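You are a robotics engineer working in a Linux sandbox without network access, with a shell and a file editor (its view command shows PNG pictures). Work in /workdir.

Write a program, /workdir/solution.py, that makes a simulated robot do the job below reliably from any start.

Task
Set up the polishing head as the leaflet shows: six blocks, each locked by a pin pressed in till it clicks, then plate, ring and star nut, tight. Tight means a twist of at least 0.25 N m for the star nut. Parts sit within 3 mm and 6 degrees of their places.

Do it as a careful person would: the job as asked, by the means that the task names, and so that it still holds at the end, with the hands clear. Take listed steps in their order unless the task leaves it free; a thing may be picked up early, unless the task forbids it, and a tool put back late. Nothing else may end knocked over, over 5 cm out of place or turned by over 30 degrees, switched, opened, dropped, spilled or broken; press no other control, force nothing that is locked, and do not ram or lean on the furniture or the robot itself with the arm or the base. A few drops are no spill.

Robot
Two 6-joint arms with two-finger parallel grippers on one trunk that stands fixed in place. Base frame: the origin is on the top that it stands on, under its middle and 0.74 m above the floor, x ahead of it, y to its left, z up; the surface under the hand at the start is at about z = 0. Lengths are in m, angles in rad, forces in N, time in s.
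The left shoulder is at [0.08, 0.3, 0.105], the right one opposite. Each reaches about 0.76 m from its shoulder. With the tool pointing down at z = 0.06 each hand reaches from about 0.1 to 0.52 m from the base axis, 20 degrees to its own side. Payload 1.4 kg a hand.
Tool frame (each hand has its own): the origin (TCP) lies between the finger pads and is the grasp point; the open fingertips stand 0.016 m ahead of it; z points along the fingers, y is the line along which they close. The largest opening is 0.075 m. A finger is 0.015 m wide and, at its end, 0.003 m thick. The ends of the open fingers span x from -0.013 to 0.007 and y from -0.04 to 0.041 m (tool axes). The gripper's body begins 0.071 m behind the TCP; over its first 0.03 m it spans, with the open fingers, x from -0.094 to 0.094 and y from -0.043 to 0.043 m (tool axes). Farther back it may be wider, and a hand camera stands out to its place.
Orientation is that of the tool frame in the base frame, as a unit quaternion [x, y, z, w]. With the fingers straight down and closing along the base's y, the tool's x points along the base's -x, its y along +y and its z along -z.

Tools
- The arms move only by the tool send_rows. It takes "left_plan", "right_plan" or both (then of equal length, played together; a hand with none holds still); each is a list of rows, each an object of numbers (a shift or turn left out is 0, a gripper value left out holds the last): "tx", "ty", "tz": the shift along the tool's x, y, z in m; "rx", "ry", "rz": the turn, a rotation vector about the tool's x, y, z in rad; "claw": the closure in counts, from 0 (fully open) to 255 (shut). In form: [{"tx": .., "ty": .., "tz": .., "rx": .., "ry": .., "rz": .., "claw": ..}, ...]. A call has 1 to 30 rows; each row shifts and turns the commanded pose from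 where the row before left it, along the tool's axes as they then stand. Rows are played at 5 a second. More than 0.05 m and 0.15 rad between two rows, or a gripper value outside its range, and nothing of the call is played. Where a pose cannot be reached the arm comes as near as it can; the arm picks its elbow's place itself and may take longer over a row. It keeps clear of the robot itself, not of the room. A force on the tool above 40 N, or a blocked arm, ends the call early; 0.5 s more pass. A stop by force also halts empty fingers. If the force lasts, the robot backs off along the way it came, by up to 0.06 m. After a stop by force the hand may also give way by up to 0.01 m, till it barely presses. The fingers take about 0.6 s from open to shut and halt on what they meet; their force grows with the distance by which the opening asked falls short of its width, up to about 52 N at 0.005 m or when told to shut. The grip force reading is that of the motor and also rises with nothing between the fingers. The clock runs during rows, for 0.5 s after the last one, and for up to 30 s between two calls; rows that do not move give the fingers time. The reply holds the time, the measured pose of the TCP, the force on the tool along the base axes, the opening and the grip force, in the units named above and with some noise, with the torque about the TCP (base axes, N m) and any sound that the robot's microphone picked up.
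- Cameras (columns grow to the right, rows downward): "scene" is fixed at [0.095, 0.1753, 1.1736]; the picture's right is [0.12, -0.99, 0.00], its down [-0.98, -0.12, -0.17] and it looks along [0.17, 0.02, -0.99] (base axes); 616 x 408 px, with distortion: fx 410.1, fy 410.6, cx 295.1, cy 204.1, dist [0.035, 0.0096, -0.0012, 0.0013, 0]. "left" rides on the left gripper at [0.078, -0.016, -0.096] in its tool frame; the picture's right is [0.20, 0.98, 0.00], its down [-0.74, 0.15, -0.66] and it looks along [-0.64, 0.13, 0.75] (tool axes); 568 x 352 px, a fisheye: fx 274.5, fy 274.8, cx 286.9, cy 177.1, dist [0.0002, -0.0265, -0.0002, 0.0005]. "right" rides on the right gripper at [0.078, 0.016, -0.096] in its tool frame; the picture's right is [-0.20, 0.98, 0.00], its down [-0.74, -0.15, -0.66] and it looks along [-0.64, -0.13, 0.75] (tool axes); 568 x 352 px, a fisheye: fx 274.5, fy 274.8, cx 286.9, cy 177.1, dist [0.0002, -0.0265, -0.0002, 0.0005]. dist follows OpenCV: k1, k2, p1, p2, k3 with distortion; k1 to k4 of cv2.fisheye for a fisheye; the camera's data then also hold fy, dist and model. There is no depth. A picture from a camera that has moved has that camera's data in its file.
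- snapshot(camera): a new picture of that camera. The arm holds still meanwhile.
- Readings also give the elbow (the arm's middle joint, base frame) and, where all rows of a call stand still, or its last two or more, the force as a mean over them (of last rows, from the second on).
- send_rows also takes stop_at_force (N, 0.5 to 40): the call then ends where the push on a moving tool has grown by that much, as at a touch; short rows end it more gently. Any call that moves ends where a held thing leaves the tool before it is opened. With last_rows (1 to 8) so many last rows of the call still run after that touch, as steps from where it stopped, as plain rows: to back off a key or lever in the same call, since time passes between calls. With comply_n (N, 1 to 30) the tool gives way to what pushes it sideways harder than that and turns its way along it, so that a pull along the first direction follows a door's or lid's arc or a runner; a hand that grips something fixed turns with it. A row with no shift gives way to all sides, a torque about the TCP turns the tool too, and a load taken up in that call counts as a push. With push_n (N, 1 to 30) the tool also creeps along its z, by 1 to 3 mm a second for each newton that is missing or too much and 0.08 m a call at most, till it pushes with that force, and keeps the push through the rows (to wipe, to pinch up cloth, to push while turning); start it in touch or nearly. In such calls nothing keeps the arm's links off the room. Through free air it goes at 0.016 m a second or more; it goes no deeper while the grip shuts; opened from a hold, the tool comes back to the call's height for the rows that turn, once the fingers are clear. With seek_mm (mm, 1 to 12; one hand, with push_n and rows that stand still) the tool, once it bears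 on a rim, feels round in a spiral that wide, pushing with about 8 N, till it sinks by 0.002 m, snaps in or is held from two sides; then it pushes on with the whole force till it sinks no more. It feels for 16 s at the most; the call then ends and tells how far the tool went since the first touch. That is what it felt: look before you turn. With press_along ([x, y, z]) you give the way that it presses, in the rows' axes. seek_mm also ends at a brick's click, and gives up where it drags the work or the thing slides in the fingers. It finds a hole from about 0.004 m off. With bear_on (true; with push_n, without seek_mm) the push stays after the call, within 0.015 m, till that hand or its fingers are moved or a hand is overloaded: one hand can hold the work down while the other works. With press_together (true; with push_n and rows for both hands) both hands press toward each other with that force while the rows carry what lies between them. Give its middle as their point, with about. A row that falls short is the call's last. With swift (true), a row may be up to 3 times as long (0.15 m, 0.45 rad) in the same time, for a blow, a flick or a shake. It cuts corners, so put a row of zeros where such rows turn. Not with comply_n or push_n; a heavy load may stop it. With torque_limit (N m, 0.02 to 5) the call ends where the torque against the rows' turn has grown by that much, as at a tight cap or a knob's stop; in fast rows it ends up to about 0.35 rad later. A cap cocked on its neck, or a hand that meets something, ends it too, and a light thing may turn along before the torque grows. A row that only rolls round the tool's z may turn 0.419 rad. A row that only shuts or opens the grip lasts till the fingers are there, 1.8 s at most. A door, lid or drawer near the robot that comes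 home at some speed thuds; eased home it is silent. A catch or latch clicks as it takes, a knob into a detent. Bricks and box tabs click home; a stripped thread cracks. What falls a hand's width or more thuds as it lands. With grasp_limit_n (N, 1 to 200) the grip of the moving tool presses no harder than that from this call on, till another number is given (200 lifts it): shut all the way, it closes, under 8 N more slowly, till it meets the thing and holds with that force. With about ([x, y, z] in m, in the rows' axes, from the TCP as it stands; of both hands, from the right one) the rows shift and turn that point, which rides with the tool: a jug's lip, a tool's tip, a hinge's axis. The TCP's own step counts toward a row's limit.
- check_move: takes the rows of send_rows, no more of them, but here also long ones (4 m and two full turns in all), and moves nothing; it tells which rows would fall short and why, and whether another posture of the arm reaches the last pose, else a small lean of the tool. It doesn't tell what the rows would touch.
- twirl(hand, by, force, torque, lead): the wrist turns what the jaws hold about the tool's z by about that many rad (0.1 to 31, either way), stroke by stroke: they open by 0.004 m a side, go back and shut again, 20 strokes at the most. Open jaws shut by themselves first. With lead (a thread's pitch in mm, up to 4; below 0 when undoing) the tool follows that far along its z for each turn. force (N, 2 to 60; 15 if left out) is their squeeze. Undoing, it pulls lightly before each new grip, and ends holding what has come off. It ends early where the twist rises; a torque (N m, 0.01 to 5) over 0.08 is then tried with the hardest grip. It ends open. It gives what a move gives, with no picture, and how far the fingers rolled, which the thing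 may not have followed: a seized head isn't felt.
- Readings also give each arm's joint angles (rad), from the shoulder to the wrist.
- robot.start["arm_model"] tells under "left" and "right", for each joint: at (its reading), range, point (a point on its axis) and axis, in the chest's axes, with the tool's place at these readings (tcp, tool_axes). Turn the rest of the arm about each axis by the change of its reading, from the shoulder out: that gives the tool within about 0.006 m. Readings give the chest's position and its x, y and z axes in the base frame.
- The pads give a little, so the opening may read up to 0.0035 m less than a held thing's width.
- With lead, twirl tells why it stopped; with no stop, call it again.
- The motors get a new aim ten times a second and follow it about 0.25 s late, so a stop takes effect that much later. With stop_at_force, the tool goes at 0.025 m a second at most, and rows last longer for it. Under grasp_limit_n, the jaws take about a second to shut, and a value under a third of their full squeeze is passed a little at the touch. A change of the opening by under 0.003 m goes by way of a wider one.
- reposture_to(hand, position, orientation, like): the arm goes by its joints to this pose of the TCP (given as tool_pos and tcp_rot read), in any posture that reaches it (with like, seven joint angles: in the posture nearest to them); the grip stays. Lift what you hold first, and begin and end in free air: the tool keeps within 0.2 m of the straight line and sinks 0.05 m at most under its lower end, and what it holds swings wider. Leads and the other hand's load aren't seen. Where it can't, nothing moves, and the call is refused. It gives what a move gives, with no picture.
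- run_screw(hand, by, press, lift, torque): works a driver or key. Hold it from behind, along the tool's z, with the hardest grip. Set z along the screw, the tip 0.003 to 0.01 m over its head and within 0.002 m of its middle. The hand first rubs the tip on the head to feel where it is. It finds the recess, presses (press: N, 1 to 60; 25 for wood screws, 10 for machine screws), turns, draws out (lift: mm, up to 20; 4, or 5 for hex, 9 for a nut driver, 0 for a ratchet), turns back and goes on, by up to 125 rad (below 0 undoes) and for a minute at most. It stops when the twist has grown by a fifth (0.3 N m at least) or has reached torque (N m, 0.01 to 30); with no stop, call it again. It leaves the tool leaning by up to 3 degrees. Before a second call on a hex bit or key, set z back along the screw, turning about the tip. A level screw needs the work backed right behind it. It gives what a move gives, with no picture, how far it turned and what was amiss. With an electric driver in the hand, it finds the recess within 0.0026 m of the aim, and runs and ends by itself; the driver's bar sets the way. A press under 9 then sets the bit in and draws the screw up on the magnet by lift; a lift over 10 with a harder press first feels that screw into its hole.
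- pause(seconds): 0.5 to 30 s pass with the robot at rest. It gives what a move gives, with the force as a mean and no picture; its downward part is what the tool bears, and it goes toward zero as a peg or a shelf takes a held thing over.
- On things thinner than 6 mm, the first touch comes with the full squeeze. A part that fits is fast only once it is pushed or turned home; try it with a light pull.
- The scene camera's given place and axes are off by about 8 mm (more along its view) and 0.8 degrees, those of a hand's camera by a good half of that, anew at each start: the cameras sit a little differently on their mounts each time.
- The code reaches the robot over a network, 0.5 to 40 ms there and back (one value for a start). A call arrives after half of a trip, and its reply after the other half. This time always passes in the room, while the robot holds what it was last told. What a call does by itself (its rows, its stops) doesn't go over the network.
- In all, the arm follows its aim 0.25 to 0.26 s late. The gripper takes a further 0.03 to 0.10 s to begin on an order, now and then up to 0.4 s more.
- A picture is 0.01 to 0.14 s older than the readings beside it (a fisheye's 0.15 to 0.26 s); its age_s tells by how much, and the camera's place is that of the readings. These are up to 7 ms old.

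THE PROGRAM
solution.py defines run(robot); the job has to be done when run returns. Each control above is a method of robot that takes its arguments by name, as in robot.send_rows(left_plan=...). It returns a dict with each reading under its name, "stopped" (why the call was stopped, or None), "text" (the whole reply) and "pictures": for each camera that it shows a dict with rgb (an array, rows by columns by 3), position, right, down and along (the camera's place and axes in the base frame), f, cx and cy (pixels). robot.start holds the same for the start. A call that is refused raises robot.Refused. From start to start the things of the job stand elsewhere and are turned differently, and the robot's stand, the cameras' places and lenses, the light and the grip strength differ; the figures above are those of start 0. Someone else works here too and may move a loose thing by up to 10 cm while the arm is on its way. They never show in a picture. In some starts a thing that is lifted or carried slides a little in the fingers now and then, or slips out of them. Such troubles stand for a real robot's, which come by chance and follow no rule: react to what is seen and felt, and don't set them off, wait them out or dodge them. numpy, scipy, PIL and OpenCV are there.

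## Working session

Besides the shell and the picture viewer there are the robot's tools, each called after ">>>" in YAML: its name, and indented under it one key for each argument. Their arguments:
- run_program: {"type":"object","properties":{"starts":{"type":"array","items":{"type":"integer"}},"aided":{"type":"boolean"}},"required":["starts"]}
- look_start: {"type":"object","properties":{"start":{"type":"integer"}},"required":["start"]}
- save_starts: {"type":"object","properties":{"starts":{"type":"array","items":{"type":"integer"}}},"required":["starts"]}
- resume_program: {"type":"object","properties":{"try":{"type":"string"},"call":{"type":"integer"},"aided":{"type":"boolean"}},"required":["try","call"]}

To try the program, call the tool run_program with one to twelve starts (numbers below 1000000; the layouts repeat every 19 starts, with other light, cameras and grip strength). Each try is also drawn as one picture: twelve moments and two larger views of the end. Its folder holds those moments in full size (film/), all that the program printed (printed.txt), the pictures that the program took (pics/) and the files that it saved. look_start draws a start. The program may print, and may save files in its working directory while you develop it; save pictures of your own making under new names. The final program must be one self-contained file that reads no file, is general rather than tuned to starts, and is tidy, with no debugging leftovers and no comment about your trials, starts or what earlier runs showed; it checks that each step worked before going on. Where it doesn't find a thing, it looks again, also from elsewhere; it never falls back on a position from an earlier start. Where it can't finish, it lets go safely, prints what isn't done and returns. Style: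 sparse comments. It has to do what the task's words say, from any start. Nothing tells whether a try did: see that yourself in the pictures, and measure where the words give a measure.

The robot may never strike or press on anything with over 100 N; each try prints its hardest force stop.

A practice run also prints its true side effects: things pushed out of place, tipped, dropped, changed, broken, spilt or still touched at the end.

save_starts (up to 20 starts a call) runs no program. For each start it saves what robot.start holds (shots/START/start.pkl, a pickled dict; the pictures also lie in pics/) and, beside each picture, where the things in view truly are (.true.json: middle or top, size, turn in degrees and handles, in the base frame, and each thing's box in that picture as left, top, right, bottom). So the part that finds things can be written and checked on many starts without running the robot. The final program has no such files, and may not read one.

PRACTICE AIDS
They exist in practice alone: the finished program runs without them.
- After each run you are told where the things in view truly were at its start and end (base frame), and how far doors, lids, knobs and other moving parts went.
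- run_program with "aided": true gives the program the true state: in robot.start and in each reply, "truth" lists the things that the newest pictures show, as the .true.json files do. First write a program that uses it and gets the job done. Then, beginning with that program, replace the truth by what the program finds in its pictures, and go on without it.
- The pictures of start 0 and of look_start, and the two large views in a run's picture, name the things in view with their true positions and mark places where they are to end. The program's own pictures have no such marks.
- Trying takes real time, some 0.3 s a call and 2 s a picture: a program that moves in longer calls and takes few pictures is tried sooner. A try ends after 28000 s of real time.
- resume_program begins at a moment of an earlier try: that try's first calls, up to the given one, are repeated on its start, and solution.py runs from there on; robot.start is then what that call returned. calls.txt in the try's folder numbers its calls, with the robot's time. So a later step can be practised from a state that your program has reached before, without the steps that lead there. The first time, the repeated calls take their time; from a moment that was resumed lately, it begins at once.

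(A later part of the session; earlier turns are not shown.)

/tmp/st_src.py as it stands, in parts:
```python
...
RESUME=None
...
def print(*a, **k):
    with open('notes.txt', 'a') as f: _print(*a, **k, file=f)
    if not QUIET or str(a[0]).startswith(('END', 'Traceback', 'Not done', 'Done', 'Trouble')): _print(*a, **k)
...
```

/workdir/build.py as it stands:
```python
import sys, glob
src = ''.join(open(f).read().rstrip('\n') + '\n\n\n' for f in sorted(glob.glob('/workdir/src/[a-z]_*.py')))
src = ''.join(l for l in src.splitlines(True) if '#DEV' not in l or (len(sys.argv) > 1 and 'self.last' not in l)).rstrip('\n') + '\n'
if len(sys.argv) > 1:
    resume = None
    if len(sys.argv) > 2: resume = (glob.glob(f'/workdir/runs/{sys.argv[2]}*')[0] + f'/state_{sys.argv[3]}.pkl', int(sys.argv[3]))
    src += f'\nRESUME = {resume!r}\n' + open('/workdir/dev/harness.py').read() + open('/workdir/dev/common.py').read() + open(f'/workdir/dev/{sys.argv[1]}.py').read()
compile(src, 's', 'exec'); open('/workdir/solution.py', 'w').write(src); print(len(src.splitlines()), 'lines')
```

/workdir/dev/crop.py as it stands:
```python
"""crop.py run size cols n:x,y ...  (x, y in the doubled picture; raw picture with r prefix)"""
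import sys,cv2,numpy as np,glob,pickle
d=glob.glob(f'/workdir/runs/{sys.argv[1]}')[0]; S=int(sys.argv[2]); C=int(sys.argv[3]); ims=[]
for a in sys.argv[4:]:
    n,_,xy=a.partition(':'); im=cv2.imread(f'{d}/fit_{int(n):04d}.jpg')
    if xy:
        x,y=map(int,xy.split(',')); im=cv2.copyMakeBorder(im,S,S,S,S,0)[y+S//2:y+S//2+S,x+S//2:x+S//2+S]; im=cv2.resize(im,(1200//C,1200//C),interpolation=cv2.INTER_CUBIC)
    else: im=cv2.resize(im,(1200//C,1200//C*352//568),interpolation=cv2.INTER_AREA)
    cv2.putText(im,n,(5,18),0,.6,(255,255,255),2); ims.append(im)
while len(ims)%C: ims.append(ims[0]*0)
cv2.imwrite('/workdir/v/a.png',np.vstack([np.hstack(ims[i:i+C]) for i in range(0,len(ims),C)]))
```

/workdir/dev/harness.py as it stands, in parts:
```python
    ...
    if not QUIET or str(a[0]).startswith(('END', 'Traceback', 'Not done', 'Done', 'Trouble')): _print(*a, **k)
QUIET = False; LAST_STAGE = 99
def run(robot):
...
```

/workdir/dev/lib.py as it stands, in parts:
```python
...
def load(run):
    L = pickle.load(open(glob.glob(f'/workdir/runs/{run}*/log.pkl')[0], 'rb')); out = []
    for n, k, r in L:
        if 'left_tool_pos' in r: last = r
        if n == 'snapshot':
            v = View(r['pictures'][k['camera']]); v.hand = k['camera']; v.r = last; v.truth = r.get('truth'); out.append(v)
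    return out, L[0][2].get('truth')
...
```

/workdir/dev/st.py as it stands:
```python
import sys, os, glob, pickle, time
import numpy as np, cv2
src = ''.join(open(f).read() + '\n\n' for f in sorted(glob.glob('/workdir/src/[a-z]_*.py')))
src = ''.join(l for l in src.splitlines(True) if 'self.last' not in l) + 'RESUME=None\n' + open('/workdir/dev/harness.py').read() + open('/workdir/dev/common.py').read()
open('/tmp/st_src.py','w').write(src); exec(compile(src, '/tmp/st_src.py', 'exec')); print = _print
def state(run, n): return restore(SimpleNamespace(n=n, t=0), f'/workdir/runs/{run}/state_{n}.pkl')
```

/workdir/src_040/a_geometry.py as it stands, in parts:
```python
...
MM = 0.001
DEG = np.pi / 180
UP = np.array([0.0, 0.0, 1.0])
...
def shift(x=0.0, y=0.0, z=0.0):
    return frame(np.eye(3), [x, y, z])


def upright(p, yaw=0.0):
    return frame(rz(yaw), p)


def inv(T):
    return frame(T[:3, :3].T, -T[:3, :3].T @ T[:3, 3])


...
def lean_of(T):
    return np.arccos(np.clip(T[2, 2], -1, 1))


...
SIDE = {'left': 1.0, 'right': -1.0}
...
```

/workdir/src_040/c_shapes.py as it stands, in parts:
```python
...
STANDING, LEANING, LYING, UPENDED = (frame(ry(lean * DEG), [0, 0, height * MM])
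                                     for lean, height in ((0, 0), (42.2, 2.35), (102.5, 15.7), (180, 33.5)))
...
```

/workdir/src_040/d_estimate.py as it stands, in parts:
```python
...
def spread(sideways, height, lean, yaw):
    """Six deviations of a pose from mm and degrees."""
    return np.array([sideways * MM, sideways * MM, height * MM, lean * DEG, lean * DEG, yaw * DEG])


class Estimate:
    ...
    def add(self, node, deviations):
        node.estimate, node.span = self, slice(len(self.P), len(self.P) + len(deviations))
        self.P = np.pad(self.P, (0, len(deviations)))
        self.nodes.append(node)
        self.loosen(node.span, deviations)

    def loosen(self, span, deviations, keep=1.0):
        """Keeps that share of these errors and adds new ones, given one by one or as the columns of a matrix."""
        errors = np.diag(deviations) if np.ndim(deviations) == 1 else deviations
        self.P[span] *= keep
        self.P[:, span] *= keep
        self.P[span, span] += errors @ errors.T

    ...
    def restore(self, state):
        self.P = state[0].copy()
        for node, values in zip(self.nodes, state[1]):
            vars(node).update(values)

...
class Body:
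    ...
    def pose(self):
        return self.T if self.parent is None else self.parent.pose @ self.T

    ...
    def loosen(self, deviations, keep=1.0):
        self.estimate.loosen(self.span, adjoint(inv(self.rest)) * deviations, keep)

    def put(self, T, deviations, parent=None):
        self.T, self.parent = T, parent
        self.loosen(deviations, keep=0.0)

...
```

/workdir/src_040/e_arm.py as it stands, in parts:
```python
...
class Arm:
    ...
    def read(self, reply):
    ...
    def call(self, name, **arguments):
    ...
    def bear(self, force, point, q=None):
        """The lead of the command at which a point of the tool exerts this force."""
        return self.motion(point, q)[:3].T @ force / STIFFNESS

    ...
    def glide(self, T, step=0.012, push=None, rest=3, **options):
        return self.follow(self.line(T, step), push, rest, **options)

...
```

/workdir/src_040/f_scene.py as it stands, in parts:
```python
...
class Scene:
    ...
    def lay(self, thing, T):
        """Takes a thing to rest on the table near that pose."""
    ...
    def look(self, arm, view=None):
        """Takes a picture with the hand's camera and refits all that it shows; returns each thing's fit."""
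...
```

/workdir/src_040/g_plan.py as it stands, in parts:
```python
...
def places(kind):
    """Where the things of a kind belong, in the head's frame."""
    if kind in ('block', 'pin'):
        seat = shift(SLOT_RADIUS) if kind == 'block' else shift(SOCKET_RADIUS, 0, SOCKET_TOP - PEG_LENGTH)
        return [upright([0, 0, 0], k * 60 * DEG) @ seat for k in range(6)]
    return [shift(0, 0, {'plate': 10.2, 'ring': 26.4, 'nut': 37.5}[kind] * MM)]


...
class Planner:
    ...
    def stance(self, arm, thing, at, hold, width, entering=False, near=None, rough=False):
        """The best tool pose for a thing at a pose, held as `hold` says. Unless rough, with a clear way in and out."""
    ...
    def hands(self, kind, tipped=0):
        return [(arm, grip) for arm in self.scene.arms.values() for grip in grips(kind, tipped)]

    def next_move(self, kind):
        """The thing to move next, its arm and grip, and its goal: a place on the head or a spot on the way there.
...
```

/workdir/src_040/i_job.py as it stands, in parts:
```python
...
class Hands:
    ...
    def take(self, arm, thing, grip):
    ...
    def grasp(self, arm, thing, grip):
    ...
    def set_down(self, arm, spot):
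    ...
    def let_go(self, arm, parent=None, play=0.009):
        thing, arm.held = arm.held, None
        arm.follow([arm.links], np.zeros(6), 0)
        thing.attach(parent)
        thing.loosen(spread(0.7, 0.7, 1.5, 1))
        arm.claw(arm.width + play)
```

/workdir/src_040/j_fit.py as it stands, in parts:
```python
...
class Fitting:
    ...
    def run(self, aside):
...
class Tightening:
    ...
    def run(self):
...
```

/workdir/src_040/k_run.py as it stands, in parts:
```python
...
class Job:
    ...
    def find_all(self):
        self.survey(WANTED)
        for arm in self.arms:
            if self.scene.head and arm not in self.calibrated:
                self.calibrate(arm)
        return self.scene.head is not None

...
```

>>> resume_program:
  try: "runs/039_start43"
  call: 303

```text
start 43: the program ran to its end; ended at 469 s after 0 calls; force stops 0; side effects: none; picture: runs/041_start43/film.png
truly, at the start (base frame, m): polishing head middle [0.356, 0.135, 0.04], turned -86.0 degrees; abrasive block middle [0.297, 0.344, 0.029], turned -172.0 degrees; abrasive block middle [0.133, 0.443, 0.029], turned 48.0 degrees; abrasive block middle [0.274, 0.456, 0.029], turned 34.0 degrees; abrasive block middle [0.474, 0.361, 0.029], turned -110.0 degrees; abrasive block middle [0.476, 0.465, 0.029], turned 23.0 degrees; abrasive block middle [0.499, 0.606, 0.029], turned -163.0 degrees; clamp plate middle [0.422, -0.125, 0.008], turned 89.0 degrees; water ring middle [0.504, -0.248, 0.006], turned -5.0 degrees; lock pin middle [0.279, -0.057, 0.021], turned -95.0 degrees; lock pin middle [0.274, -0.11, 0.021], turned -95.0 degrees; lock pin middle [0.115, -0.167, 0.017], turned -130.0 degrees; lock pin middle [0.333, -0.062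, 0.021], turned -95.0 degrees; lock pin middle [0.328, -0.116, 0.021], turned -95.0 degrees; lock pin middle [0.323, -0.169, 0.021], turned -95.0 degrees; star nut middle [0.423, -0.297, 0.008], turned 142.0 degrees
truly, at the end (base frame, m): polishing head middle [0.356, 0.135, 0.04], turned -86.0 degrees; abrasive block middle [0.351, 0.217, 0.061], turned 94.0 degrees; abrasive block middle [0.361, 0.054, 0.061], turned -86.0 degrees; abrasive block middle [0.423, 0.181, 0.061], turned 34.0 degrees; abrasive block middle [0.288, 0.09, 0.061], turned -146.0 degrees; abrasive block middle [0.429, 0.1, 0.061], turned -26.0 degrees; abrasive block middle [0.283, 0.171, 0.061], turned 154.0 degrees; clamp plate middle [0.422, -0.125, 0.008], turned 89.0 degrees; water ring middle [0.504, -0.248, 0.006], turned -5.0 degrees; lock pin middle [0.279, -0.056, 0.021], turned -96.0 degrees; lock pin middle [0.516, 0.061, 0.012], turned -128.0 degrees; lock pin middle [0.149, -0.241, 0.017], turned 179.0 degrees; lock pin middle [0.333, -0.061, 0.021], turned -96.0 degrees; lock pin middle [0.328, -0.115, 0.021], turned -96.0 degrees; lock pin middle [0.322, -0.169, 0.021], turned -96.0 degrees; star nut middle [0.423, -0.297, 0.008], turned 142.0 degrees
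Traceback (most recent call last):
  File "solution.py", line 2032, in run
    try: main(robot)
         ~~~~^^^^^^^
  File "solution.py", line 2039, in main
    job = Job(robot); sc = job.scene
  File "solution.py", line 1796, in __init__
    self.scene = Scene(robot)
                 ~~~~~^^^^^^^
  File "solution.py", line 830, in __init__
    self.arms = {hand: Arm(robot, self.estimate, hand) for hand in SIDE}
                       ~~~^^^^^^^^^^^^^^^^^^^^^^^^^^^^
  File "solution.py", line 608, in __init__
    mount = inv(reading) @ View(robot.start['pictures'][hand]).given
                                ~~~~~~~~~~~~~~~~~~~~~~~^^^^^^
KeyError: 'right'

END calls 0 sim 468.6 real 0 waiting 0
```

```bash
cd /workdir && cat > dev/x24.py <<'E'
QUIET = False; LAST_STAGE = 3
def main(robot):
    if RESUME: return restore(robot, RESUME[0]).run()
    robot.start = {**robot.start, 'pictures': {h: robot.snapshot(camera=h)['pictures'][h] for h in SIDE}}
    job = Job(robot); sc = job.scene
    head = sc.add('head', upright([0.356, 0.135, 0.03], -86 * DEG))
    for k in range(6):
        b = sc.add('block', np.eye(4)); b.put(places('block')[k], spread(0.5, 0.3, 0.3, 0.7), head); b.place = k
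    job.find_all(); job.stage = 2; job.run()
E
sed -i 's/^QUIET = False/QUIET = True/' dev/x24.py; python3 build.py x24
```

```text
2044 lines
```

>>> resume_program:
  try: "runs/039_start43"
  call: 303

```text
start 43: the program ran to its end; ended at 1295 s after 383 calls; force stops 0; side effects: none; picture: runs/042_start43/film.png
truly, at the start (base frame, m): polishing head middle [0.356, 0.135, 0.04], turned -86.0 degrees; abrasive block middle [0.297, 0.344, 0.029], turned -172.0 degrees; abrasive block middle [0.133, 0.443, 0.029], turned 48.0 degrees; abrasive block middle [0.274, 0.456, 0.029], turned 34.0 degrees; abrasive block middle [0.474, 0.361, 0.029], turned -110.0 degrees; abrasive block middle [0.476, 0.465, 0.029], turned 23.0 degrees; abrasive block middle [0.499, 0.606, 0.029], turned -163.0 degrees; clamp plate middle [0.422, -0.125, 0.008], turned 89.0 degrees; water ring middle [0.504, -0.248, 0.006], turned -5.0 degrees; lock pin middle [0.279, -0.057, 0.021], turned -95.0 degrees; lock pin middle [0.274, -0.11, 0.021], turned -95.0 degrees; lock pin middle [0.115, -0.167, 0.017], turned -130.0 degrees; lock pin middle [0.333, -0.062, 0.021], turned -95.0 degrees; lock pin middle [0.328, -0.116, 0.021], turned -95.0 degrees; lock pin middle [0.323, -0.169, 0.021], turned -95.0 degrees; star nut middle [0.423, -0.297, 0.008], turned 142.0 degrees
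truly, at the end (base frame, m): polishing head middle [0.356, 0.135, 0.04], turned -86.0 degrees; abrasive block middle [0.351, 0.217, 0.061], turned 94.0 degrees; abrasive block middle [0.361, 0.054, 0.061], turned -86.0 degrees; abrasive block middle [0.423, 0.181, 0.061], turned 34.0 degrees; abrasive block middle [0.288, 0.09, 0.061], turned -146.0 degrees; abrasive block middle [0.429, 0.1, 0.061], turned -26.0 degrees; abrasive block middle [0.283, 0.171, 0.061], turned 154.0 degrees; clamp plate middle [0.422, -0.125, 0.008], turned 89.0 degrees; water ring middle [0.504, -0.248, 0.006], turned -5.0 degrees; lock pin middle [0.347, 0.265, 0.05], turned 60.0 degrees; lock pin middle [0.516, 0.061, 0.012], turned -128.0 degrees; lock pin middle [0.24, 0.192, 0.05], turned 51.0 degrees; lock pin middle [0.464, 0.208, 0.05], turned -12.0 degrees; lock pin middle [0.473, 0.078, 0.05], turned -61.0 degrees; star nut middle [0.423, -0.297, 0.008], turned 142.0 degrees; leaflet middle [0.653, 0.259, 0.133], turned -91.0 degrees
Trouble: the pin has been moved.
Trouble: the pin has been moved.
Trouble: the pin has been moved.
Trouble: the pin has been moved.
Trouble: the pin has been moved.
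Trouble: the pin has been moved.
Trouble: the pin has been moved.
Trouble: no pin is found that can be put in place.
Trouble: no pin is found that can be put in place.
Trouble: no pin is found that can be put in place.
Trouble: no pin is found that can be put in place.
Trouble: no pin is found that can be put in place.
Trouble: no pin is found that can be put in place.
Trouble: no pin is found that can be put in place.
Trouble: no pin is found that can be put in place.
Trouble: no pin is found that can be put in place.
Not done: fitting the lock pins, fitting the clamp plate, fitting the water ring, fitting the star nut, tightening the star nut.
END calls 383 sim 1294.9 real 1634 waiting 1334
```

```bash
cd /workdir; grep -E "MOVE|found pin|Trouble|looked for|width|grip miss|set down|seated|refit" runs/042_start43/notes.txt | cut -c1-150
```

```text
   found pin 0 [ 0.28 -0.06 -0.  ] 0 0.9 18
   found pin 102 [0.51 0.07 0.02] -25 0.96 23
   found pin 0 [ 0.34 -0.06  0.  ] 0 0.91 21
   found pin 0 [ 0.34 -0.11  0.  ] 0 0.95 21
   found pin 180 [ 0.16 -0.24  0.03] -59 0.93 27
   found pin 0 [ 0.33 -0.17  0.  ] 0 0.84 16
MOVE pin 49 555.3 [ 0.16 -0.24  0.03] right None tilt 134 0.027
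   grip miss [ 1.3  1.9 -4.   0.5 -0.4  0. ] gap 12.0
   width 0.0255
   set down: lowest point of the hand -147.17050986081557
   set down 0.026 0.0 True
MOVE pin 75 610.0 [ 0.16 -0.    0.02] left None tilt 60 0.0178
   grip miss [ 2.2 -2.8  0.4 -1.  -0.5  0.2] gap 12.0
   width 0.0166
   set down: lowest point of the hand 15.969473302800331
   set down 0.026 0.0 True
MOVE pin 106 673.8 [0.16 0.04 0.  ] left 4 tilt 12 0.0178
A pin has to be looked for again.
   found pin 42 [ 0.17 -0.03  0.  ] 93 0.92 23
Trouble: the pin has been moved.
MOVE pin 109 692.5 [ 0.17 -0.03  0.  ] left 3 tilt 0 0.0178
A pin has to be looked for again.
   found pin 42 [ 0.17 -0.1   0.  ] 93 0.96 23
Trouble: the pin has been moved.
MOVE pin 112 709.8 [ 0.17 -0.1   0.  ] left 5 tilt 0 0.0178
A pin has to be looked for again.
   found pin 42 [ 0.17 -0.17  0.  ] 94 0.96 23
Trouble: the pin has been moved.
MOVE pin 115 728.3 [ 0.17 -0.17  0.  ] left 5 tilt 0 0.0178
A pin has to be looked for again.
   found pin 42 [ 0.18 -0.24  0.  ] 93 0.92 22
Trouble: the pin has been moved.
MOVE pin 118 747.2 [ 0.18 -0.24  0.  ] left 5 tilt 8 0.0178
A pin has to be looked for again.
   found pin 42 [ 0.18 -0.31  0.  ] 95 1.0 24
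Trouble: the pin has been moved.
MOVE pin 121 765.0 [ 0.18 -0.31  0.  ] right 4 tilt 25 0.0178
A pin has to be looked for again.
   found pin 42 [ 0.19 -0.43  0.  ] 93 0.92 24
Trouble: the pin has been moved.
MOVE pin 129 795.3 [ 0.19 -0.43  0.  ] right 4 tilt 25 0.0178
A pin has to be looked for again.
   found pin 42 [ 0.19 -0.5   0.  ] 106 0.92 24
Trouble: the pin has been moved.
MOVE pin 132 813.2 [ 0.19 -0.5   0.  ] right 4 tilt 25 0.0178
   grip miss [ 0.6 -1.1  0.5 -0.  -0.   0.1] gap 12.0
   width 0.0166
   seated pin [   0.2    0.    -0.1    0.     0.2 -143.8] (True, 32)
MOVE pin 173 885.4 [ 0.34 -0.11  0.  ] left 1 tilt 15 0.0178
   grip miss [ 1.1 -0.1  0.2 -0.1 -0.1  0. ] gap 7.7
   width 0.0165
   seated pin [ 0.3 -0.4 -1.6  0.2  0.1 60.1] (False, 3)
MOVE pin 211 950.2 [ 0.34 -0.06  0.  ] left 2 tilt 15 0.0178
   grip miss [ 0.9 -0.8  1.  -0.1 -0.1  0.1] gap 7.8
   width 0.0164
   seated pin [ 0.7  0.3 -1.3  0.8  1.4 47.9] (True, 15)
MOVE pin 248 1007.8 [ 0.33 -0.17  0.  ] right 0 tilt 12 0.0178
   grip miss [-0.6 -0.4  0.6 -0.2 -0.1  0.1] gap 8.4
   width 0.0166
   seated pin [  0.4   0.1   0.2  -0.1   0.2 -60.1] (True, 30)
MOVE pin 288 1072.1 [ 0.29 -0.05  0.01] left 3 tilt 8 0.0178
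   grip miss [ 0.4 -0.6  1.8 -0.2 -0.2  0.2] gap 12.0
   width 0.0166
   seated pin [ 1.4  0.4 -1.5  0.   0.1 60.2] (True, 19)
A pin has to be looked for again.
Trouble: no pin is found that can be put in place.
   found pin 102 [0.51 0.07 0.02] -24 0.95 19
A pin has to be looked for again.
Trouble: no pin is found that can be put in place.
   found pin 102 [0.51 0.07 0.02] -25 1.0 20
A pin has to be looked for again.
Trouble: no pin is found that can be put in place.
   found pin 102 [0.51 0.07 0.02] -25 0.9 18
A pin has to be looked for again.
Trouble: no pin is found that can be put in place.
   found pin 102 [0.51 0.07 0.02] -25 0.9 18
A pin has to be looked for again.
Trouble: no pin is found that can be put in place.
   found pin 102 [0.51 0.07 0.02] -24 1.0 20
A pin has to be looked for again.
Trouble: no pin is found that can be put in place.
   found pin 102 [0.51 0.07 0.02] -25 1.0 20
A pin has to be looked for again.
Trouble: no pin is found that can be put in place.
   found pin 102 [0.51 0.07 0.02] -24 0.95 19
A pin has to be looked for again.
Trouble: no pin is found that can be put in place.
   found pin 102 [0.51 0.07 0.02] -24 0.95 19
A pin has to be looked for again.
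Trouble: no pin is found that can be put in place.
```

View /workdir/runs/042_start43/film.png

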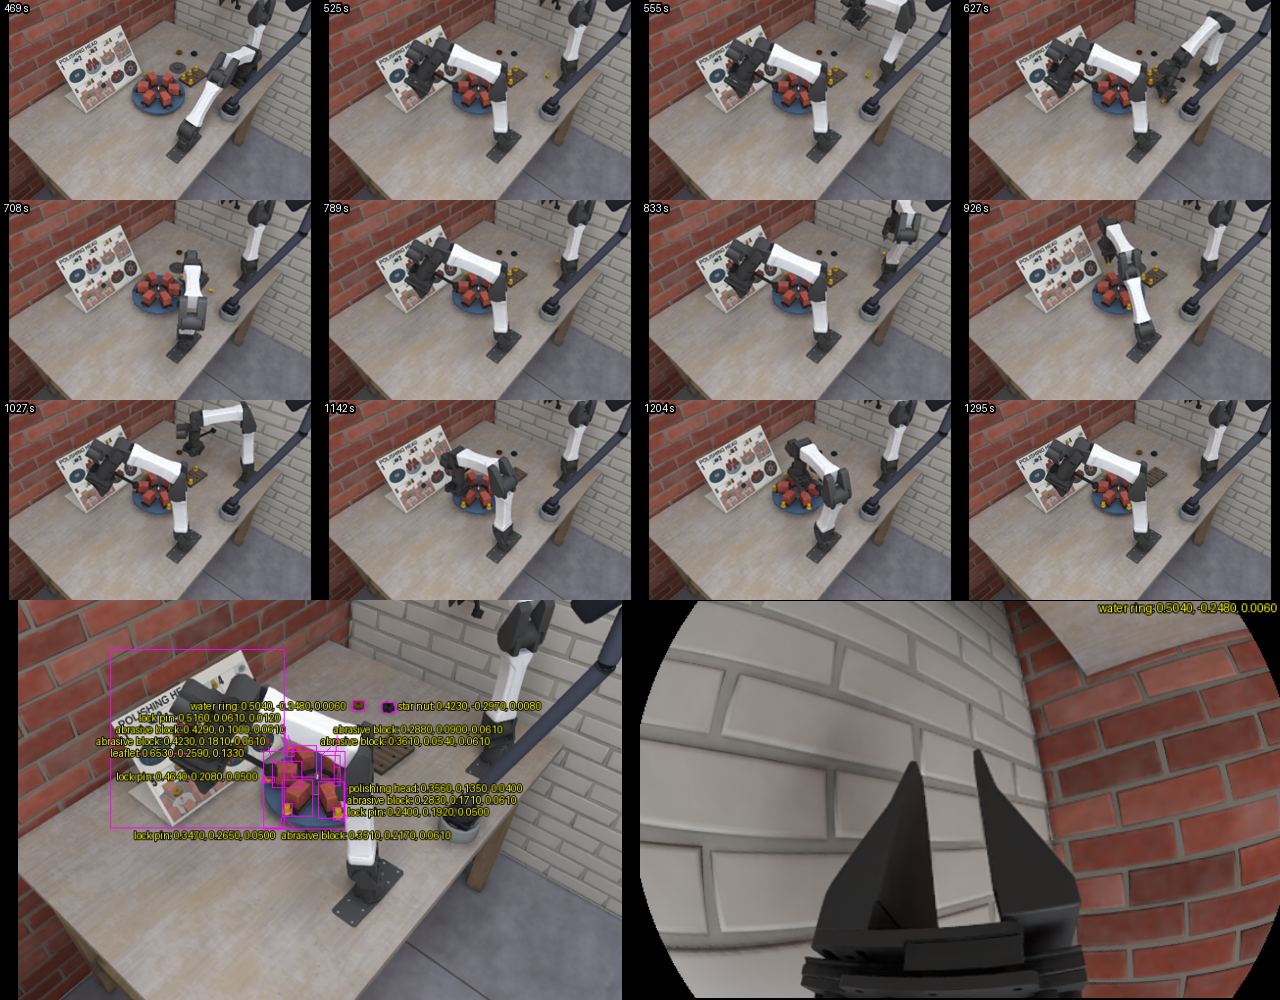

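```bash
cd /workdir && ls runs/042_start43/fit_0{09,10,11,12,13}* | xargs -n1 basename | tr '\n' ' '; grep -h "slipped" runs/0[23]*/notes.txt runs/040*/notes.txt | sort | uniq -c; grep -c "pin has been moved" runs/03*/notes.txt | grep -v ":0"; grep -l "relay\|None tilt \(60\|64\|72\|76\|88\)" runs/03*/notes.txt; sed -n '/MOVE pin 75/,/MOVE pin 109/p' runs/042_start43/notes.txt | cut -c1-200
```

```text
fit_0098.jpg fit_0109.jpg fit_0112.jpg fit_0115.jpg fit_0118.jpg fit_0121.jpg fit_0129.jpg fit_0132.jpg fit_0135.jpg       4 Trouble: the block has slipped from the fingers.
      1 Trouble: the plate has slipped from the fingers.
      1 Trouble: the ring has slipped from the fingers.
runs/031_start0/notes.txt:1
runs/035_start0/notes.txt:9
runs/035_start17/notes.txt:1
runs/035_start4/notes.txt:1
runs/035_start0/notes.txt
runs/035_start2/notes.txt
runs/036_start2/notes.txt
runs/037_start59/notes.txt
MOVE pin 75 610.0 [ 0.16 -0.    0.02] left None tilt 60 0.0178
  [83] look left 0.7s he0:1.00/0 bl6:0.93/2 pi13:1.00/1 bl1:0.94/0 pi7:0.83/1 pi11:0.95/0 ho10:1.00/1 pi12:0.93/0 pl9:1.00/0!
  [88] look left 0.5s he0:0.56/1! bl6:0.57/1! pi13:1.00/1 pi7:1.00/0 pi11:1.00/0 ho10:0.95/0 pi12:1.00/0! pi14:1.00/0!
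   grip miss [ 2.2 -2.8  0.4 -1.  -0.5  0.2] gap 12.0
   width 0.0166
   set down: lowest point of the hand 15.969473302800331
   set down 0.026 0.0 True
  [98] look left 0.8s he0:0.94/1 pi13:0.96/1 bl5:0.95/1 bl6:0.97/1 bl1:0.94/1 pi7:0.96/0 pi11:0.89/0 bl3:1.00/0 bl2:0.93/0 ho10:1.00/0 pi12:0.82/0 pl9:1.00/0
CHECKPOINT 106  t=673.8
MOVE pin 106 673.8 [0.16 0.04 0.  ] left 4 tilt 12 0.0178
  [109] look left 0.6s he0:1.00/0 bl5:0.94/1 bl6:0.99/1 pi13:0.00/0! bl3:0.91/1! bl1:1.00/1 bl2:1.00/1 pi7:0.88/0 ho10:0.97/1 pl9:0.90/0
A pin has to be looked for again.
   found pin 42 [ 0.17 -0.03  0.  ] 93 0.92 23
Trouble: the pin has been moved.
CHECKPOINT 109  t=692.5
MOVE pin 109 692.5 [ 0.17 -0.03  0.  ] left 3 tilt 0 0.0178
```

```bash
cd /workdir && python3 dev/crop.py 042_start43 400 3 98 109 112 115 118 121 129 132 135; grep -E "MOVE pin|found pin|Trouble|looked for" runs/035_start0/notes.txt | cut -c1-120 | sed -n 6,70p; for r in 035_start2 036_start2 037_start59; do echo $r; grep -E "MOVE pin|Trouble" runs/$r/notes.txt | cut -c1-100 | head -5; done
```

```text
   found pin False [ 0.21 -0.14  0.  ] 0 0.96 22
MOVE pin 286 421.1 [ 0.29 -0.33  0.  ] right 2 tilt 25 0.0178
Trouble: the right arm cannot go that way.
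Trouble: stance barred
Trouble: the pin cannot be fitted as it is held.
MOVE pin 314 478.3 [ 0.3  -0.16  0.  ] right 2 tilt 30 0.0178
A pin has to be looked for again.
A pin has to be looked for again.
   found pin False [ 0.22 -0.14  0.  ] 0 0.97 32
Trouble: the pin has been moved.
A holder has to be looked for again.
   found pin True [ 0.3  -0.17  0.02] 11 0.76 19
MOVE pin 330 527.3 [ 0.3  -0.17  0.02] right None tilt 102 0.0178
A pin has to be looked for again.
   found pin True [ 0.3  -0.16  0.02] -6 0.7 26
Trouble: the pin has been moved.
MOVE pin 333 552.0 [ 0.3  -0.16  0.02] right None tilt 102 0.0178
MOVE pin 355 600.4 [ 0.32 -0.14  0.02] left 1 tilt 60 0.0178
A pin has to be looked for again.
   found pin True [ 0.31 -0.12  0.02] -70 0.69 24
Trouble: the pin has been moved.
MOVE pin 364 630.9 [ 0.31 -0.12  0.02] right None tilt 102 0.0178
A pin has to be looked for again.
Trouble: the pin has been moved.
   found pin True [ 0.32 -0.15  0.02] 124 0.71 17
MOVE pin 381 682.5 [ 0.32 -0.15  0.02] right 2 tilt 60 0.0178
A pin has to be looked for again.
   found pin True [ 0.3  -0.12  0.02] -45 0.69 25
Trouble: the pin has been moved.
MOVE pin 384 703.0 [ 0.3  -0.12  0.02] right None tilt 102 0.0178
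A pin has to be looked for again.
Trouble: the pin has been moved.
   found pin True [ 0.32 -0.15  0.02] 124 0.71 17
MOVE pin 397 744.3 [ 0.32 -0.15  0.02] left None tilt 72 0.0178
A pin has to be looked for again.
   found pin True [ 0.3  -0.12  0.02] -47 0.74 29
Trouble: the pin has been moved.
MOVE pin 404 773.8 [ 0.3  -0.12  0.02] right None tilt 88 0.0178
A pin has to be looked for again.
Trouble: the pin has been moved.
   found pin True [ 0.32 -0.15  0.02] 125 0.71 17
MOVE pin 421 825.5 [ 0.32 -0.15  0.02] right None tilt 102 0.0178
A pin has to be looked for again.
   found pin True [ 0.32 -0.15  0.02] 117 0.7 26
Trouble: the pin has been moved.
035_start2
Trouble: the block has been moved.
MOVE pin 271 414.9 [ 0.34 -0.36  0.  ] right 0 tilt 22 0.0178
Trouble: the pin cannot be fitted as it is held.
MOVE pin 357 555.1 [ 0.33 -0.31  0.  ] right 5 tilt 8 0.0178
MOVE pin 397 625.6 [ 0.32 -0.25  0.  ] right 4 tilt 0 0.0178
036_start2
MOVE pin 306 491.9 [ 0.34 -0.36  0.  ] right 0 tilt 22 0.0178
MOVE pin 342 555.3 [ 0.32 -0.25  0.  ] right 5 tilt 8 0.0178
MOVE pin 375 611.7 [ 0.2  -0.22  0.  ] right 4 tilt 12 0.0178
MOVE pin 411 671.4 [ 0.13 -0.22  0.02] right None tilt 88 0.0178
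MOVE pin 438 719.5 [0.2  0.16 0.  ] left 1 tilt 0 0.0178
037_start59
Trouble: the block has been moved.
MOVE pin 310 456.9 [ 0.34 -0.36  0.  ] right 0 tilt 22 0.0178
MOVE pin 347 523.6 [ 0.27 -0.26  0.  ] right 4 tilt 0 0.0178
MOVE pin 381 583.7 [ 0.32 -0.25  0.01] right 5 tilt 15 0.0178
MOVE pin 415 638.6 [ 0.2  -0.22  0.  ] right 3 tilt 0 0.0178
```

View /workdir/v/a.png

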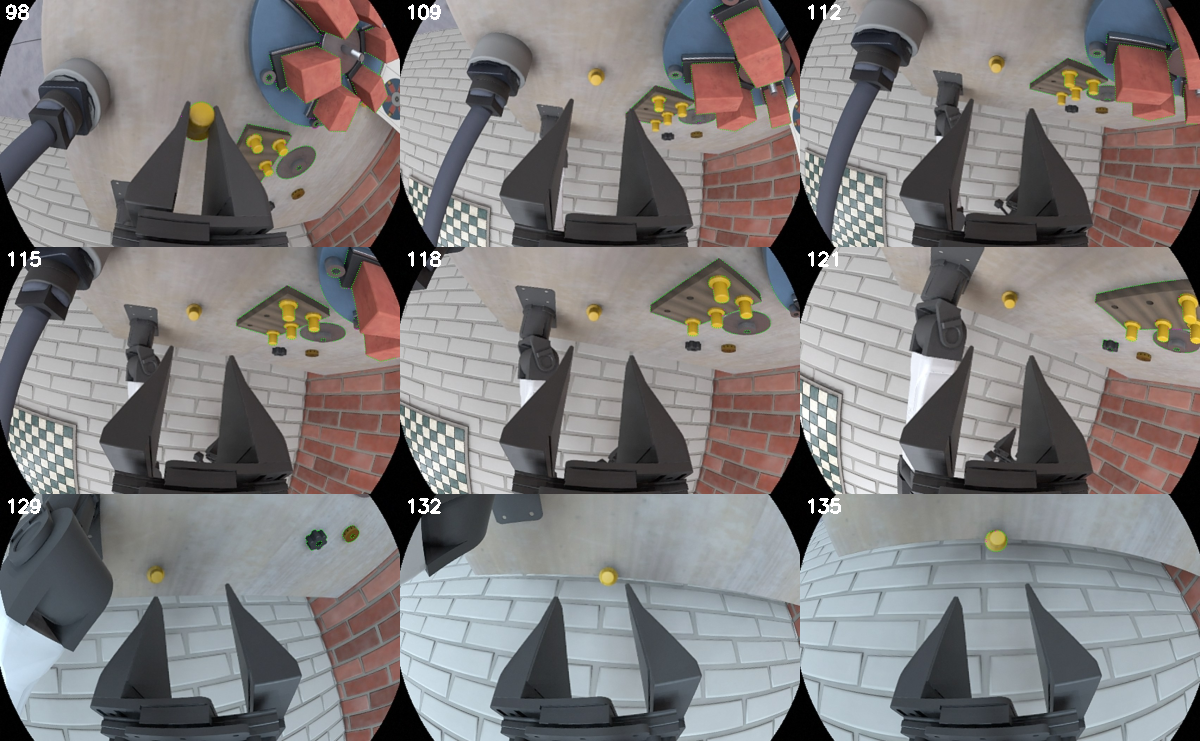

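```bash
cd /workdir && for f in runs/03[5-7]*/notes.txt runs/040*/notes.txt; do grep -H -A1 -E "^MOVE pin.*None" <(grep "^MOVE" $f) --label=$f | cut -c6-110; done | grep -v 035_start0; cat > dev/n7.py <<'E'
exec(open('/workdir/dev/st.py').read())
for run, n in (('042_start43', 106), ('036_start2', 438)) + tuple((r, int(k)) for r, k in (a.split(':') for a in sys.argv[1:])):
    job = state(run, n)
    for t in job.scene.things:
        if t.kind == 'pin' and t.fallen: print(run, n, t.pose[:3, 3] / MM, round(lean_of(t.pose) / DEG), round(np.arctan2(t.pose[1, 2], t.pose[0, 2]) / DEG))
E
python3 dev/n7.py; python3 - <<'E'
import pickle
L=pickle.load(open('/workdir/runs/042_start43/log.pkl','rb'))
for i in range(98,110):
    n,k,r=L[i]; print(i,n,r.get('t'),r.get('left_tool_pos'),r.get('left_grip_width'),r.get('left_ft_force'),len(k.get('left_plan',[])))
E
```

```text
fd/63:MOVE pin 330 527.3 [ 0.3  -0.17  0.02] right None tilt 102 0.0178
fd/63:MOVE pin 333 552.0 [ 0.3  -0.16  0.02] right None tilt 102 0.0178
fd/63-MOVE pin 355 600.4 [ 0.32 -0.14  0.02] left 1 tilt 60 0.0178
fd/63:MOVE pin 364 630.9 [ 0.31 -0.12  0.02] right None tilt 102 0.0178
fd/63-MOVE pin 381 682.5 [ 0.32 -0.15  0.02] right 2 tilt 60 0.0178
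fd/63:MOVE pin 384 703.0 [ 0.3  -0.12  0.02] right None tilt 102 0.0178
fd/63:MOVE pin 397 744.3 [ 0.32 -0.15  0.02] left None tilt 72 0.0178
fd/63:MOVE pin 404 773.8 [ 0.3  -0.12  0.02] right None tilt 88 0.0178
fd/63:MOVE pin 421 825.5 [ 0.32 -0.15  0.02] right None tilt 102 0.0178
fd/63:MOVE pin 654 1079.6 [ 0.13 -0.22  0.02] right None tilt 88 0.0178
fd/63-MOVE pin 675 1115.1 [ 0.14 -0.12  0.02] left 0 tilt 60 0.0178
fd/63:MOVE pin 423 654.4 [ 0.13 -0.14  0.02] right None tilt 102 0.0178
fd/63-MOVE pin 451 701.7 [ 0.22 -0.04  0.02] left 3 tilt 60 0.0178
fd/63:MOVE pin 411 671.4 [ 0.13 -0.22  0.02] right None tilt 88 0.0178
fd/63-MOVE pin 438 719.5 [0.2  0.16 0.  ] left 1 tilt 0 0.0178
fd/63:MOVE pin 449 705.2 [ 0.08 -0.01  0.  ] right None tilt 40 0.0178
fd/63:MOVE pin 467 747.7 [ 0.08 -0.01 -0.  ] right None tilt 40 0.0178
fd/63:MOVE pin 480 780.5 [ 0.08 -0.   -0.  ] right None tilt 40 0.0178
fd/63-MOVE pin 502 818.6 [ 0.16 -0.04  0.  ] left 2 tilt 12 0.0178
fd/63:MOVE pin 453 698.9 [ 0.13 -0.22  0.02] right None tilt 88 0.0178
fd/63-MOVE pin 478 742.5 [0.2  0.16 0.  ] left 1 tilt 0 0.0178
fd/63:MOVE pin 374 576.7 [ 0.41 -0.23  0.02] right None tilt 88 0.0178
fd/63-MOVE pin 399 618.5 [ 0.37 -0.38  0.  ] right 4 tilt 30 0.0178
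042_start43 106 [510.07  74.88  15.7 ] 103 -24
042_start43 106 [159.99  40.56   2.35] 42 90
036_start2 438 [198.08 156.75   2.35] 42 60
98 snapshot None None None None 0
99 check_move None None None None 12
100 send_rows 667.1 [0.1571, 0.0564, 0.0626] 0.0166 [0.2, 0.0, 1.5] 12
101 check_move None None None None 7
102 send_rows 669.0 [0.1575, 0.0575, 0.0424] 0.0166 [-0.9, -0.3, 2.1] 7
103 send_rows 670.3 [0.1559, 0.0584, 0.0402] 0.0166 [1.1, 0.3, 0.7] 4
104 send_rows 672.0 [0.1556, 0.0567, 0.0339] 0.0166 [-0.8, 3.8, 4.6] 6
105 send_rows 672.7 [0.1557, 0.057, 0.0343] 0.0166 [-0.1, 3.8, 3.1] 1
106 send_rows 673.8 [0.1558, 0.0567, 0.0339] 0.0395 [-0.3, 3.6, 0.1] 2
107 check_move None None None None 26
108 send_rows 692.5 [0.1572, 0.1245, 0.1409] 0.0395 [0.4, -2.9, 2.6] 26
109 snapshot None None None None 0
```

```bash
cd /workdir && head -3 runs/042_start43/calls.txt; tail -2 runs/042_start43/calls.txt; ls runs/042_start43/state_* | xargs -n1 basename | tr '\n' ' '
cat > dev/x25.py <<'E'
QUIET = True
def main(robot):
    job = restore(robot, RESUME[0]); sc, hands = job.scene, job.hands
    move = job.planner.next_move('pin'); arm, thing, grip = move.arm, move.thing, move.grip
    hands.take(arm, thing, grip)
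    rng = np.random.default_rng(1); t0 = time.time()
    yaw0 = round(np.arctan2(move.spot[1, 2], move.spot[0, 2]) / DEG); p = move.spot[:3, 3] * [1, 1, 0]; hold0 = None
    for k in range(40):
        if time.time() - t0 > 1100: break
        yaw = yaw0 + (0 if k % 4 == 0 else rng.uniform(-50, 50))
        try:
            if k == 0: hands.set_down(arm, move.spot)
            else:
                at = upright(p, yaw * DEG) @ LEANING
                st = job.planner.stance(arm, thing, at, inv(thing.T), arm.width + 0.012)
                if st is None: print('END no stance', yaw); continue
                T = st.pose @ inv(thing.T)
                arm.glide(shift(0, 0, 0.012) @ arm.pose, 0.012, rest=0); arm.glide(shift(0, 0, 0.008) @ T, 0.02); sc.look(arm); T = st.pose @ inv(thing.T)
                arm.glide(shift(0, 0, -MM) @ T, 0.003, arm.bear(-3 * UP, thing.T[:3, 3]))
                hands.let_go(arm, play=0.02); sc.lay(thing, thing.pose)
            f1 = sc.look(arm).get(thing); a = thing.pose; ta = robot.t
            arm.call('pause', seconds=0.7); thing.loosen(spread(3, 0.3, 0.5, 5)); f2 = sc.look(arm).get(thing); b = thing.pose
            v = (b - a)[:3, 3] / (robot.t - ta)
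            print('END cycle', k, 'yaw', round(np.arctan2(b[1, 2], b[0, 2]) / DEG), 'speed', v / MM, round(f1.share, 2), round(f2.share, 2), 'dt', round(robot.t - ta, 1))
            if np.linalg.norm(v) < 1.2 * MM: v *= 0
            st = job.planner.stance(arm, thing, shift(*v * 3) @ thing.pose, grip.T, arm.width, near=arm.pose, rough=True)
            arm.glide(st.T, 0.012, rest=1); hands.grasp(arm, thing, grip); sc.look(arm)
        except Trouble as e:
            print('END', e); break
E
python3 build.py x25 042_start43 75
```

```text
1 0.8 s reposture_to
2 1.5 s reposture_to
3 1.5 s check_move
685 1293.6 s check_move
686 1294.9 s send_rows
state_106.pkl state_109.pkl state_112.pkl state_115.pkl state_118.pkl state_121.pkl state_129.pkl state_132.pkl state_173.pkl state_211.pkl state_248.pkl state_288.pkl state_331.pkl state_337.pkl state_343.pkl state_349.pkl state_355.pkl state_361.pkl state_367.pkl state_373.pkl state_379.pkl state_49.pkl state_75.pkl 2064 lines
```

>>> resume_program:
  try: "runs/042_start43"
  call: 378

```text
start 43: the program ran to its end; ended at 1175 s after 503 calls; force stops 0; side effects: ph pin2 is still touched; picture: runs/043_start43/film.png
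truly, at the start (base frame, m): polishing head middle [0.356, 0.135, 0.04], turned -86.0 degrees; abrasive block middle [0.297, 0.344, 0.029], turned -172.0 degrees; abrasive block middle [0.133, 0.443, 0.029], turned 48.0 degrees; abrasive block middle [0.274, 0.456, 0.029], turned 34.0 degrees; abrasive block middle [0.474, 0.361, 0.029], turned -110.0 degrees; abrasive block middle [0.476, 0.465, 0.029], turned 23.0 degrees; abrasive block middle [0.499, 0.606, 0.029], turned -163.0 degrees; clamp plate middle [0.422, -0.125, 0.008], turned 89.0 degrees; water ring middle [0.504, -0.248, 0.006], turned -5.0 degrees; lock pin middle [0.279, -0.057, 0.021], turned -95.0 degrees; lock pin middle [0.274, -0.11, 0.021], turned -95.0 degrees; lock pin middle [0.115, -0.167, 0.017], turned -130.0 degrees; lock pin middle [0.333, -0.062, 0.021], turned -95.0 degrees; lock pin middle [0.328, -0.116, 0.021], turned -95.0 degrees; lock pin middle [0.323, -0.169, 0.021], turned -95.0 degrees; star nut middle [0.423, -0.297, 0.008], turned 142.0 degrees
truly, at the end (base frame, m): polishing head middle [0.356, 0.135, 0.04], turned -86.0 degrees; abrasive block middle [0.351, 0.217, 0.061], turned 94.0 degrees; abrasive block middle [0.361, 0.054, 0.061], turned -86.0 degrees; abrasive block middle [0.423, 0.181, 0.061], turned 34.0 degrees; abrasive block middle [0.288, 0.09, 0.061], turned -146.0 degrees; abrasive block middle [0.429, 0.1, 0.061], turned -26.0 degrees; abrasive block middle [0.283, 0.171, 0.061], turned 154.0 degrees; clamp plate middle [0.422, -0.125, 0.008], turned 89.0 degrees; water ring middle [0.504, -0.248, 0.006], turned -5.0 degrees; lock pin middle [0.516, 0.061, 0.012], turned -128.0 degrees; lock pin middle [0.156, 0.035, 0.014], turned -142.0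 degrees; lock pin middle [0.333, -0.061, 0.021], turned -96.0 degrees; star nut middle [0.423, -0.297, 0.008], turned 142.0 degrees; pin holder middle [0.301, -0.113, 0.007], turned -96.0 degrees
END cycle 0 yaw 96 speed [-0.02 -0.01 -0.01] 1.0 1.0 dt 1.9
END cycle 1 yaw 89 speed [-0.   -0.08 -0.01] 1.0 1.0 dt 1.7
END cycle 2 yaw 136 speed [ 0.07 -0.02  0.  ] 1.0 1.0 dt 1.6
END cycle 3 yaw 29 speed [-0.1  -0.07 -0.02] 1.0 1.0 dt 1.7
END cycle 4 yaw 92 speed [ 0.02 -0.03 -0.  ] 0.98 1.0 dt 1.7
END cycle 5 yaw 135 speed [-0.27 -0.06 -0.02] 1.0 1.0 dt 1.7
END cycle 6 yaw 72 speed [ 0.03 -0.01 -0.01] 0.98 0.98 dt 1.8
END cycle 7 yaw 82 speed [ 0.01 -0.08  0.01] 1.0 1.0 dt 1.7
END cycle 8 yaw 90 speed [ 0.01 -0.05 -0.  ] 1.0 1.0 dt 1.6
END cycle 9 yaw 123 speed [ 0.1  -0.1  -0.01] 0.98 1.0 dt 1.8
END cycle 10 yaw 82 speed [-0.22 -3.15  0.01] 0.98 1.0 dt 1.8
END cycle 11 yaw 94 speed [ 0.03 -0.11 -0.01] 1.0 1.0 dt 1.7
END cycle 12 yaw 90 speed [-0.04 -0.05 -0.01] 0.98 1.0 dt 1.9
END cycle 13 yaw 45 speed [ 0.01 -0.01  0.  ] 1.0 0.96 dt 1.7
END cycle 14 yaw 139 speed [ 0.08 -0.09  0.01] 1.0 1.0 dt 1.7
END cycle 15 yaw 88 speed [-0.01 -0.05 -0.02] 1.0 1.0 dt 1.8
END cycle 16 yaw 91 speed [ 0.04 -0.04  0.  ] 1.0 1.0 dt 1.8
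END cycle 17 yaw 72 speed [-0. -0. -0.] 0.98 0.96 dt 2.0
END cycle 18 yaw 119 speed [ 0.05 -0.02 -0.01] 1.0 1.0 dt 1.8
END cycle 19 yaw 70 speed [ 0.03 -0.01  0.  ] 0.98 0.98 dt 1.8
END cycle 20 yaw 90 speed [-0.01 -0.06 -0.01] 1.0 1.0 dt 1.8
END cycle 21 yaw 85 speed [-0.06  0.07  0.01] 0.98 1.0 dt 1.8
END cycle 22 yaw 30 speed [ 0.04 -0.05 -0.03] 1.0 1.0 dt 1.9
END cycle 23 yaw 79 speed [ 0.03 -0.03  0.02] 1.0 1.0 dt 2.0
END cycle 24 yaw 90 speed [ 0.02 -0.03  0.  ] 1.0 1.0 dt 1.9
END cycle 25 yaw 84 speed [ 0.04 -0.01  0.02] 0.98 1.0 dt 1.9
END cycle 26 yaw 68 speed [ 0.06 -0.09  0.  ] 0.98 1.0 dt 2.0
END cycle 27 yaw 114 speed [-0.05 -0.01  0.01] 1.0 0.98 dt 1.9
END cycle 28 yaw 89 speed [-0.08 -0.15  0.  ] 0.98 1.0 dt 1.8
END cycle 29 yaw 68 speed [ 0.01 -0.08  0.01] 1.0 1.0 dt 1.8
END cycle 30 yaw 86 speed [-0.01 -0.07 -0.01] 1.0 1.0 dt 1.7
END cycle 31 yaw 140 speed [ 0.1  -0.03 -0.  ] 1.0 1.0 dt 1.7
END cycle 32 yaw 90 speed [-0.15 -0.1  -0.  ] 1.0 1.0 dt 2.0
END cycle 33 yaw 137 speed [ 2.53 -2.35  0.02] 1.0 0.98 dt 1.7
END cycle 34 yaw 109 speed [ 0.08 -0.12  0.  ] 1.0 1.0 dt 1.8
END cycle 35 yaw 95 speed [-0.01  0.12 -0.  ] 1.0 1.0 dt 1.9
END cycle 36 yaw 90 speed [ 0.01  0.03 -0.  ] 1.0 0.14 dt 1.9
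END cycle 37 yaw 68 speed [0. 0. 0.] 0.17 0.15 dt 1.8
END cycle 38 yaw 57 speed [0. 0. 0.] 0.0 0.0 dt 1.7
END cycle 39 yaw 137 speed [0. 0. 0.] 0.2 0.21 dt 1.8
END calls 578 sim 1175.1 real 1192 waiting 1072
```

```bash
cd /workdir && grep -B12 -A6 "cycle 36" runs/043_start43/notes.txt | cut -c1-170; ls runs/043_start43/fit_05[2-4]* | xargs -n1 basename | tr '\n' ' '
```

```text
END cycle 34 yaw 109 speed [ 0.08 -0.12  0.  ] 1.0 1.0 dt 1.8
   width 0.0165
  [518] look left 0.6s he0:0.77/1 pi13:0.84/0 bl6:0.93/0 bl5:0.96/0 bl1:0.88/0
  [521] look left 0.5s he0:0.83/1 pi13:0.85/0 bl6:0.95/0 bl5:0.98/0 bl1:0.84/0 ho10:1.00/0 pl9:1.00/0
  [525] look left 0.6s he0:0.83/0 pi13:1.00/0 bl6:0.94/0 bl5:0.95/0 bl1:0.88/0 ho10:1.00/0 pl9:1.00/0
  [527] look left 0.5s he0:0.83/1 pi13:1.00/0 bl6:0.94/1 bl5:0.95/1 bl1:0.88/0 ho10:1.00/1 pl9:1.00/0
END cycle 35 yaw 95 speed [-0.01  0.12 -0.  ] 1.0 1.0 dt 1.9
   width 0.0166
  [530] look left 0.6s he0:0.83/1 pi13:0.92/1 bl6:0.93/0 bl5:0.97/0 bl1:0.88/0 ho10:1.00/0 pl9:1.00/0
  [533] look left 0.6s he0:0.85/0 pi13:0.96/0 bl6:0.93/0 bl5:0.97/0 bl1:0.83/0 pi11:0.92/0! ho10:1.00/0 pl9:1.00/0
  [537] look left 0.6s he0:0.84/1 pi13:1.00/1 bl6:0.95/1 bl5:0.96/0 bl1:0.81/0 pi11:1.00/0! ho10:1.00/0 pl9:0.97/0
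  [539] look left 0.6s he0:0.84/0 pi13:0.14/1! bl6:0.95/0 bl5:1.00/0 bl1:0.81/0 pi11:1.00/0! ho10:1.00/0 pl9:0.94/0
END cycle 36 yaw 90 speed [ 0.01  0.03 -0.  ] 1.0 0.14 dt 1.9
   width 0.0163
  [542] look left 0.6s he0:0.81/1 pi13:0.00/0! bl6:0.94/1 bl5:1.00/0 bl1:0.86/0 pi11:1.00/1! ho10:1.00/1 pl9:0.93/0
  [545] look left 0.7s he0:0.88/0 pi13:0.00/0! bl6:0.95/0 bl1:0.73/0! pi7:0.90/0 pi11:1.00/0 ho10:1.00/0 pi12:0.95/0 pi14:0.89/0 pl9:1.00/0
  [549] look left 0.6s he0:0.87/0 pi13:0.17/1! bl6:0.94/0 pi7:0.94/0 pi11:0.96/0 ho10:1.00/0 pi12:0.95/0 pi14:0.95/0 pl9:0.98/0
  [551] look left 0.7s he0:0.86/2 pi13:0.15/1! bl6:0.94/2 pi7:0.88/1 pi11:0.92/0 ho10:1.00/1 pi12:1.00/0 pi14:0.85/0 pl9:1.00/0
END cycle 37 yaw 68 speed [0. 0. 0.] 0.17 0.15 dt 1.8
fit_0521.jpg fit_0525.jpg fit_0527.jpg fit_0530.jpg fit_0533.jpg fit_0537.jpg fit_0539.jpg fit_0542.jpg fit_0545.jpg fit_0549.jpg 
```

```bash
cd /workdir && python3 dev/crop.py 043_start43 360 3 533:570,300 537:570,300 539:570,300 542:570,300 545:570,300 549:570,300
```

```text
(no output)
```

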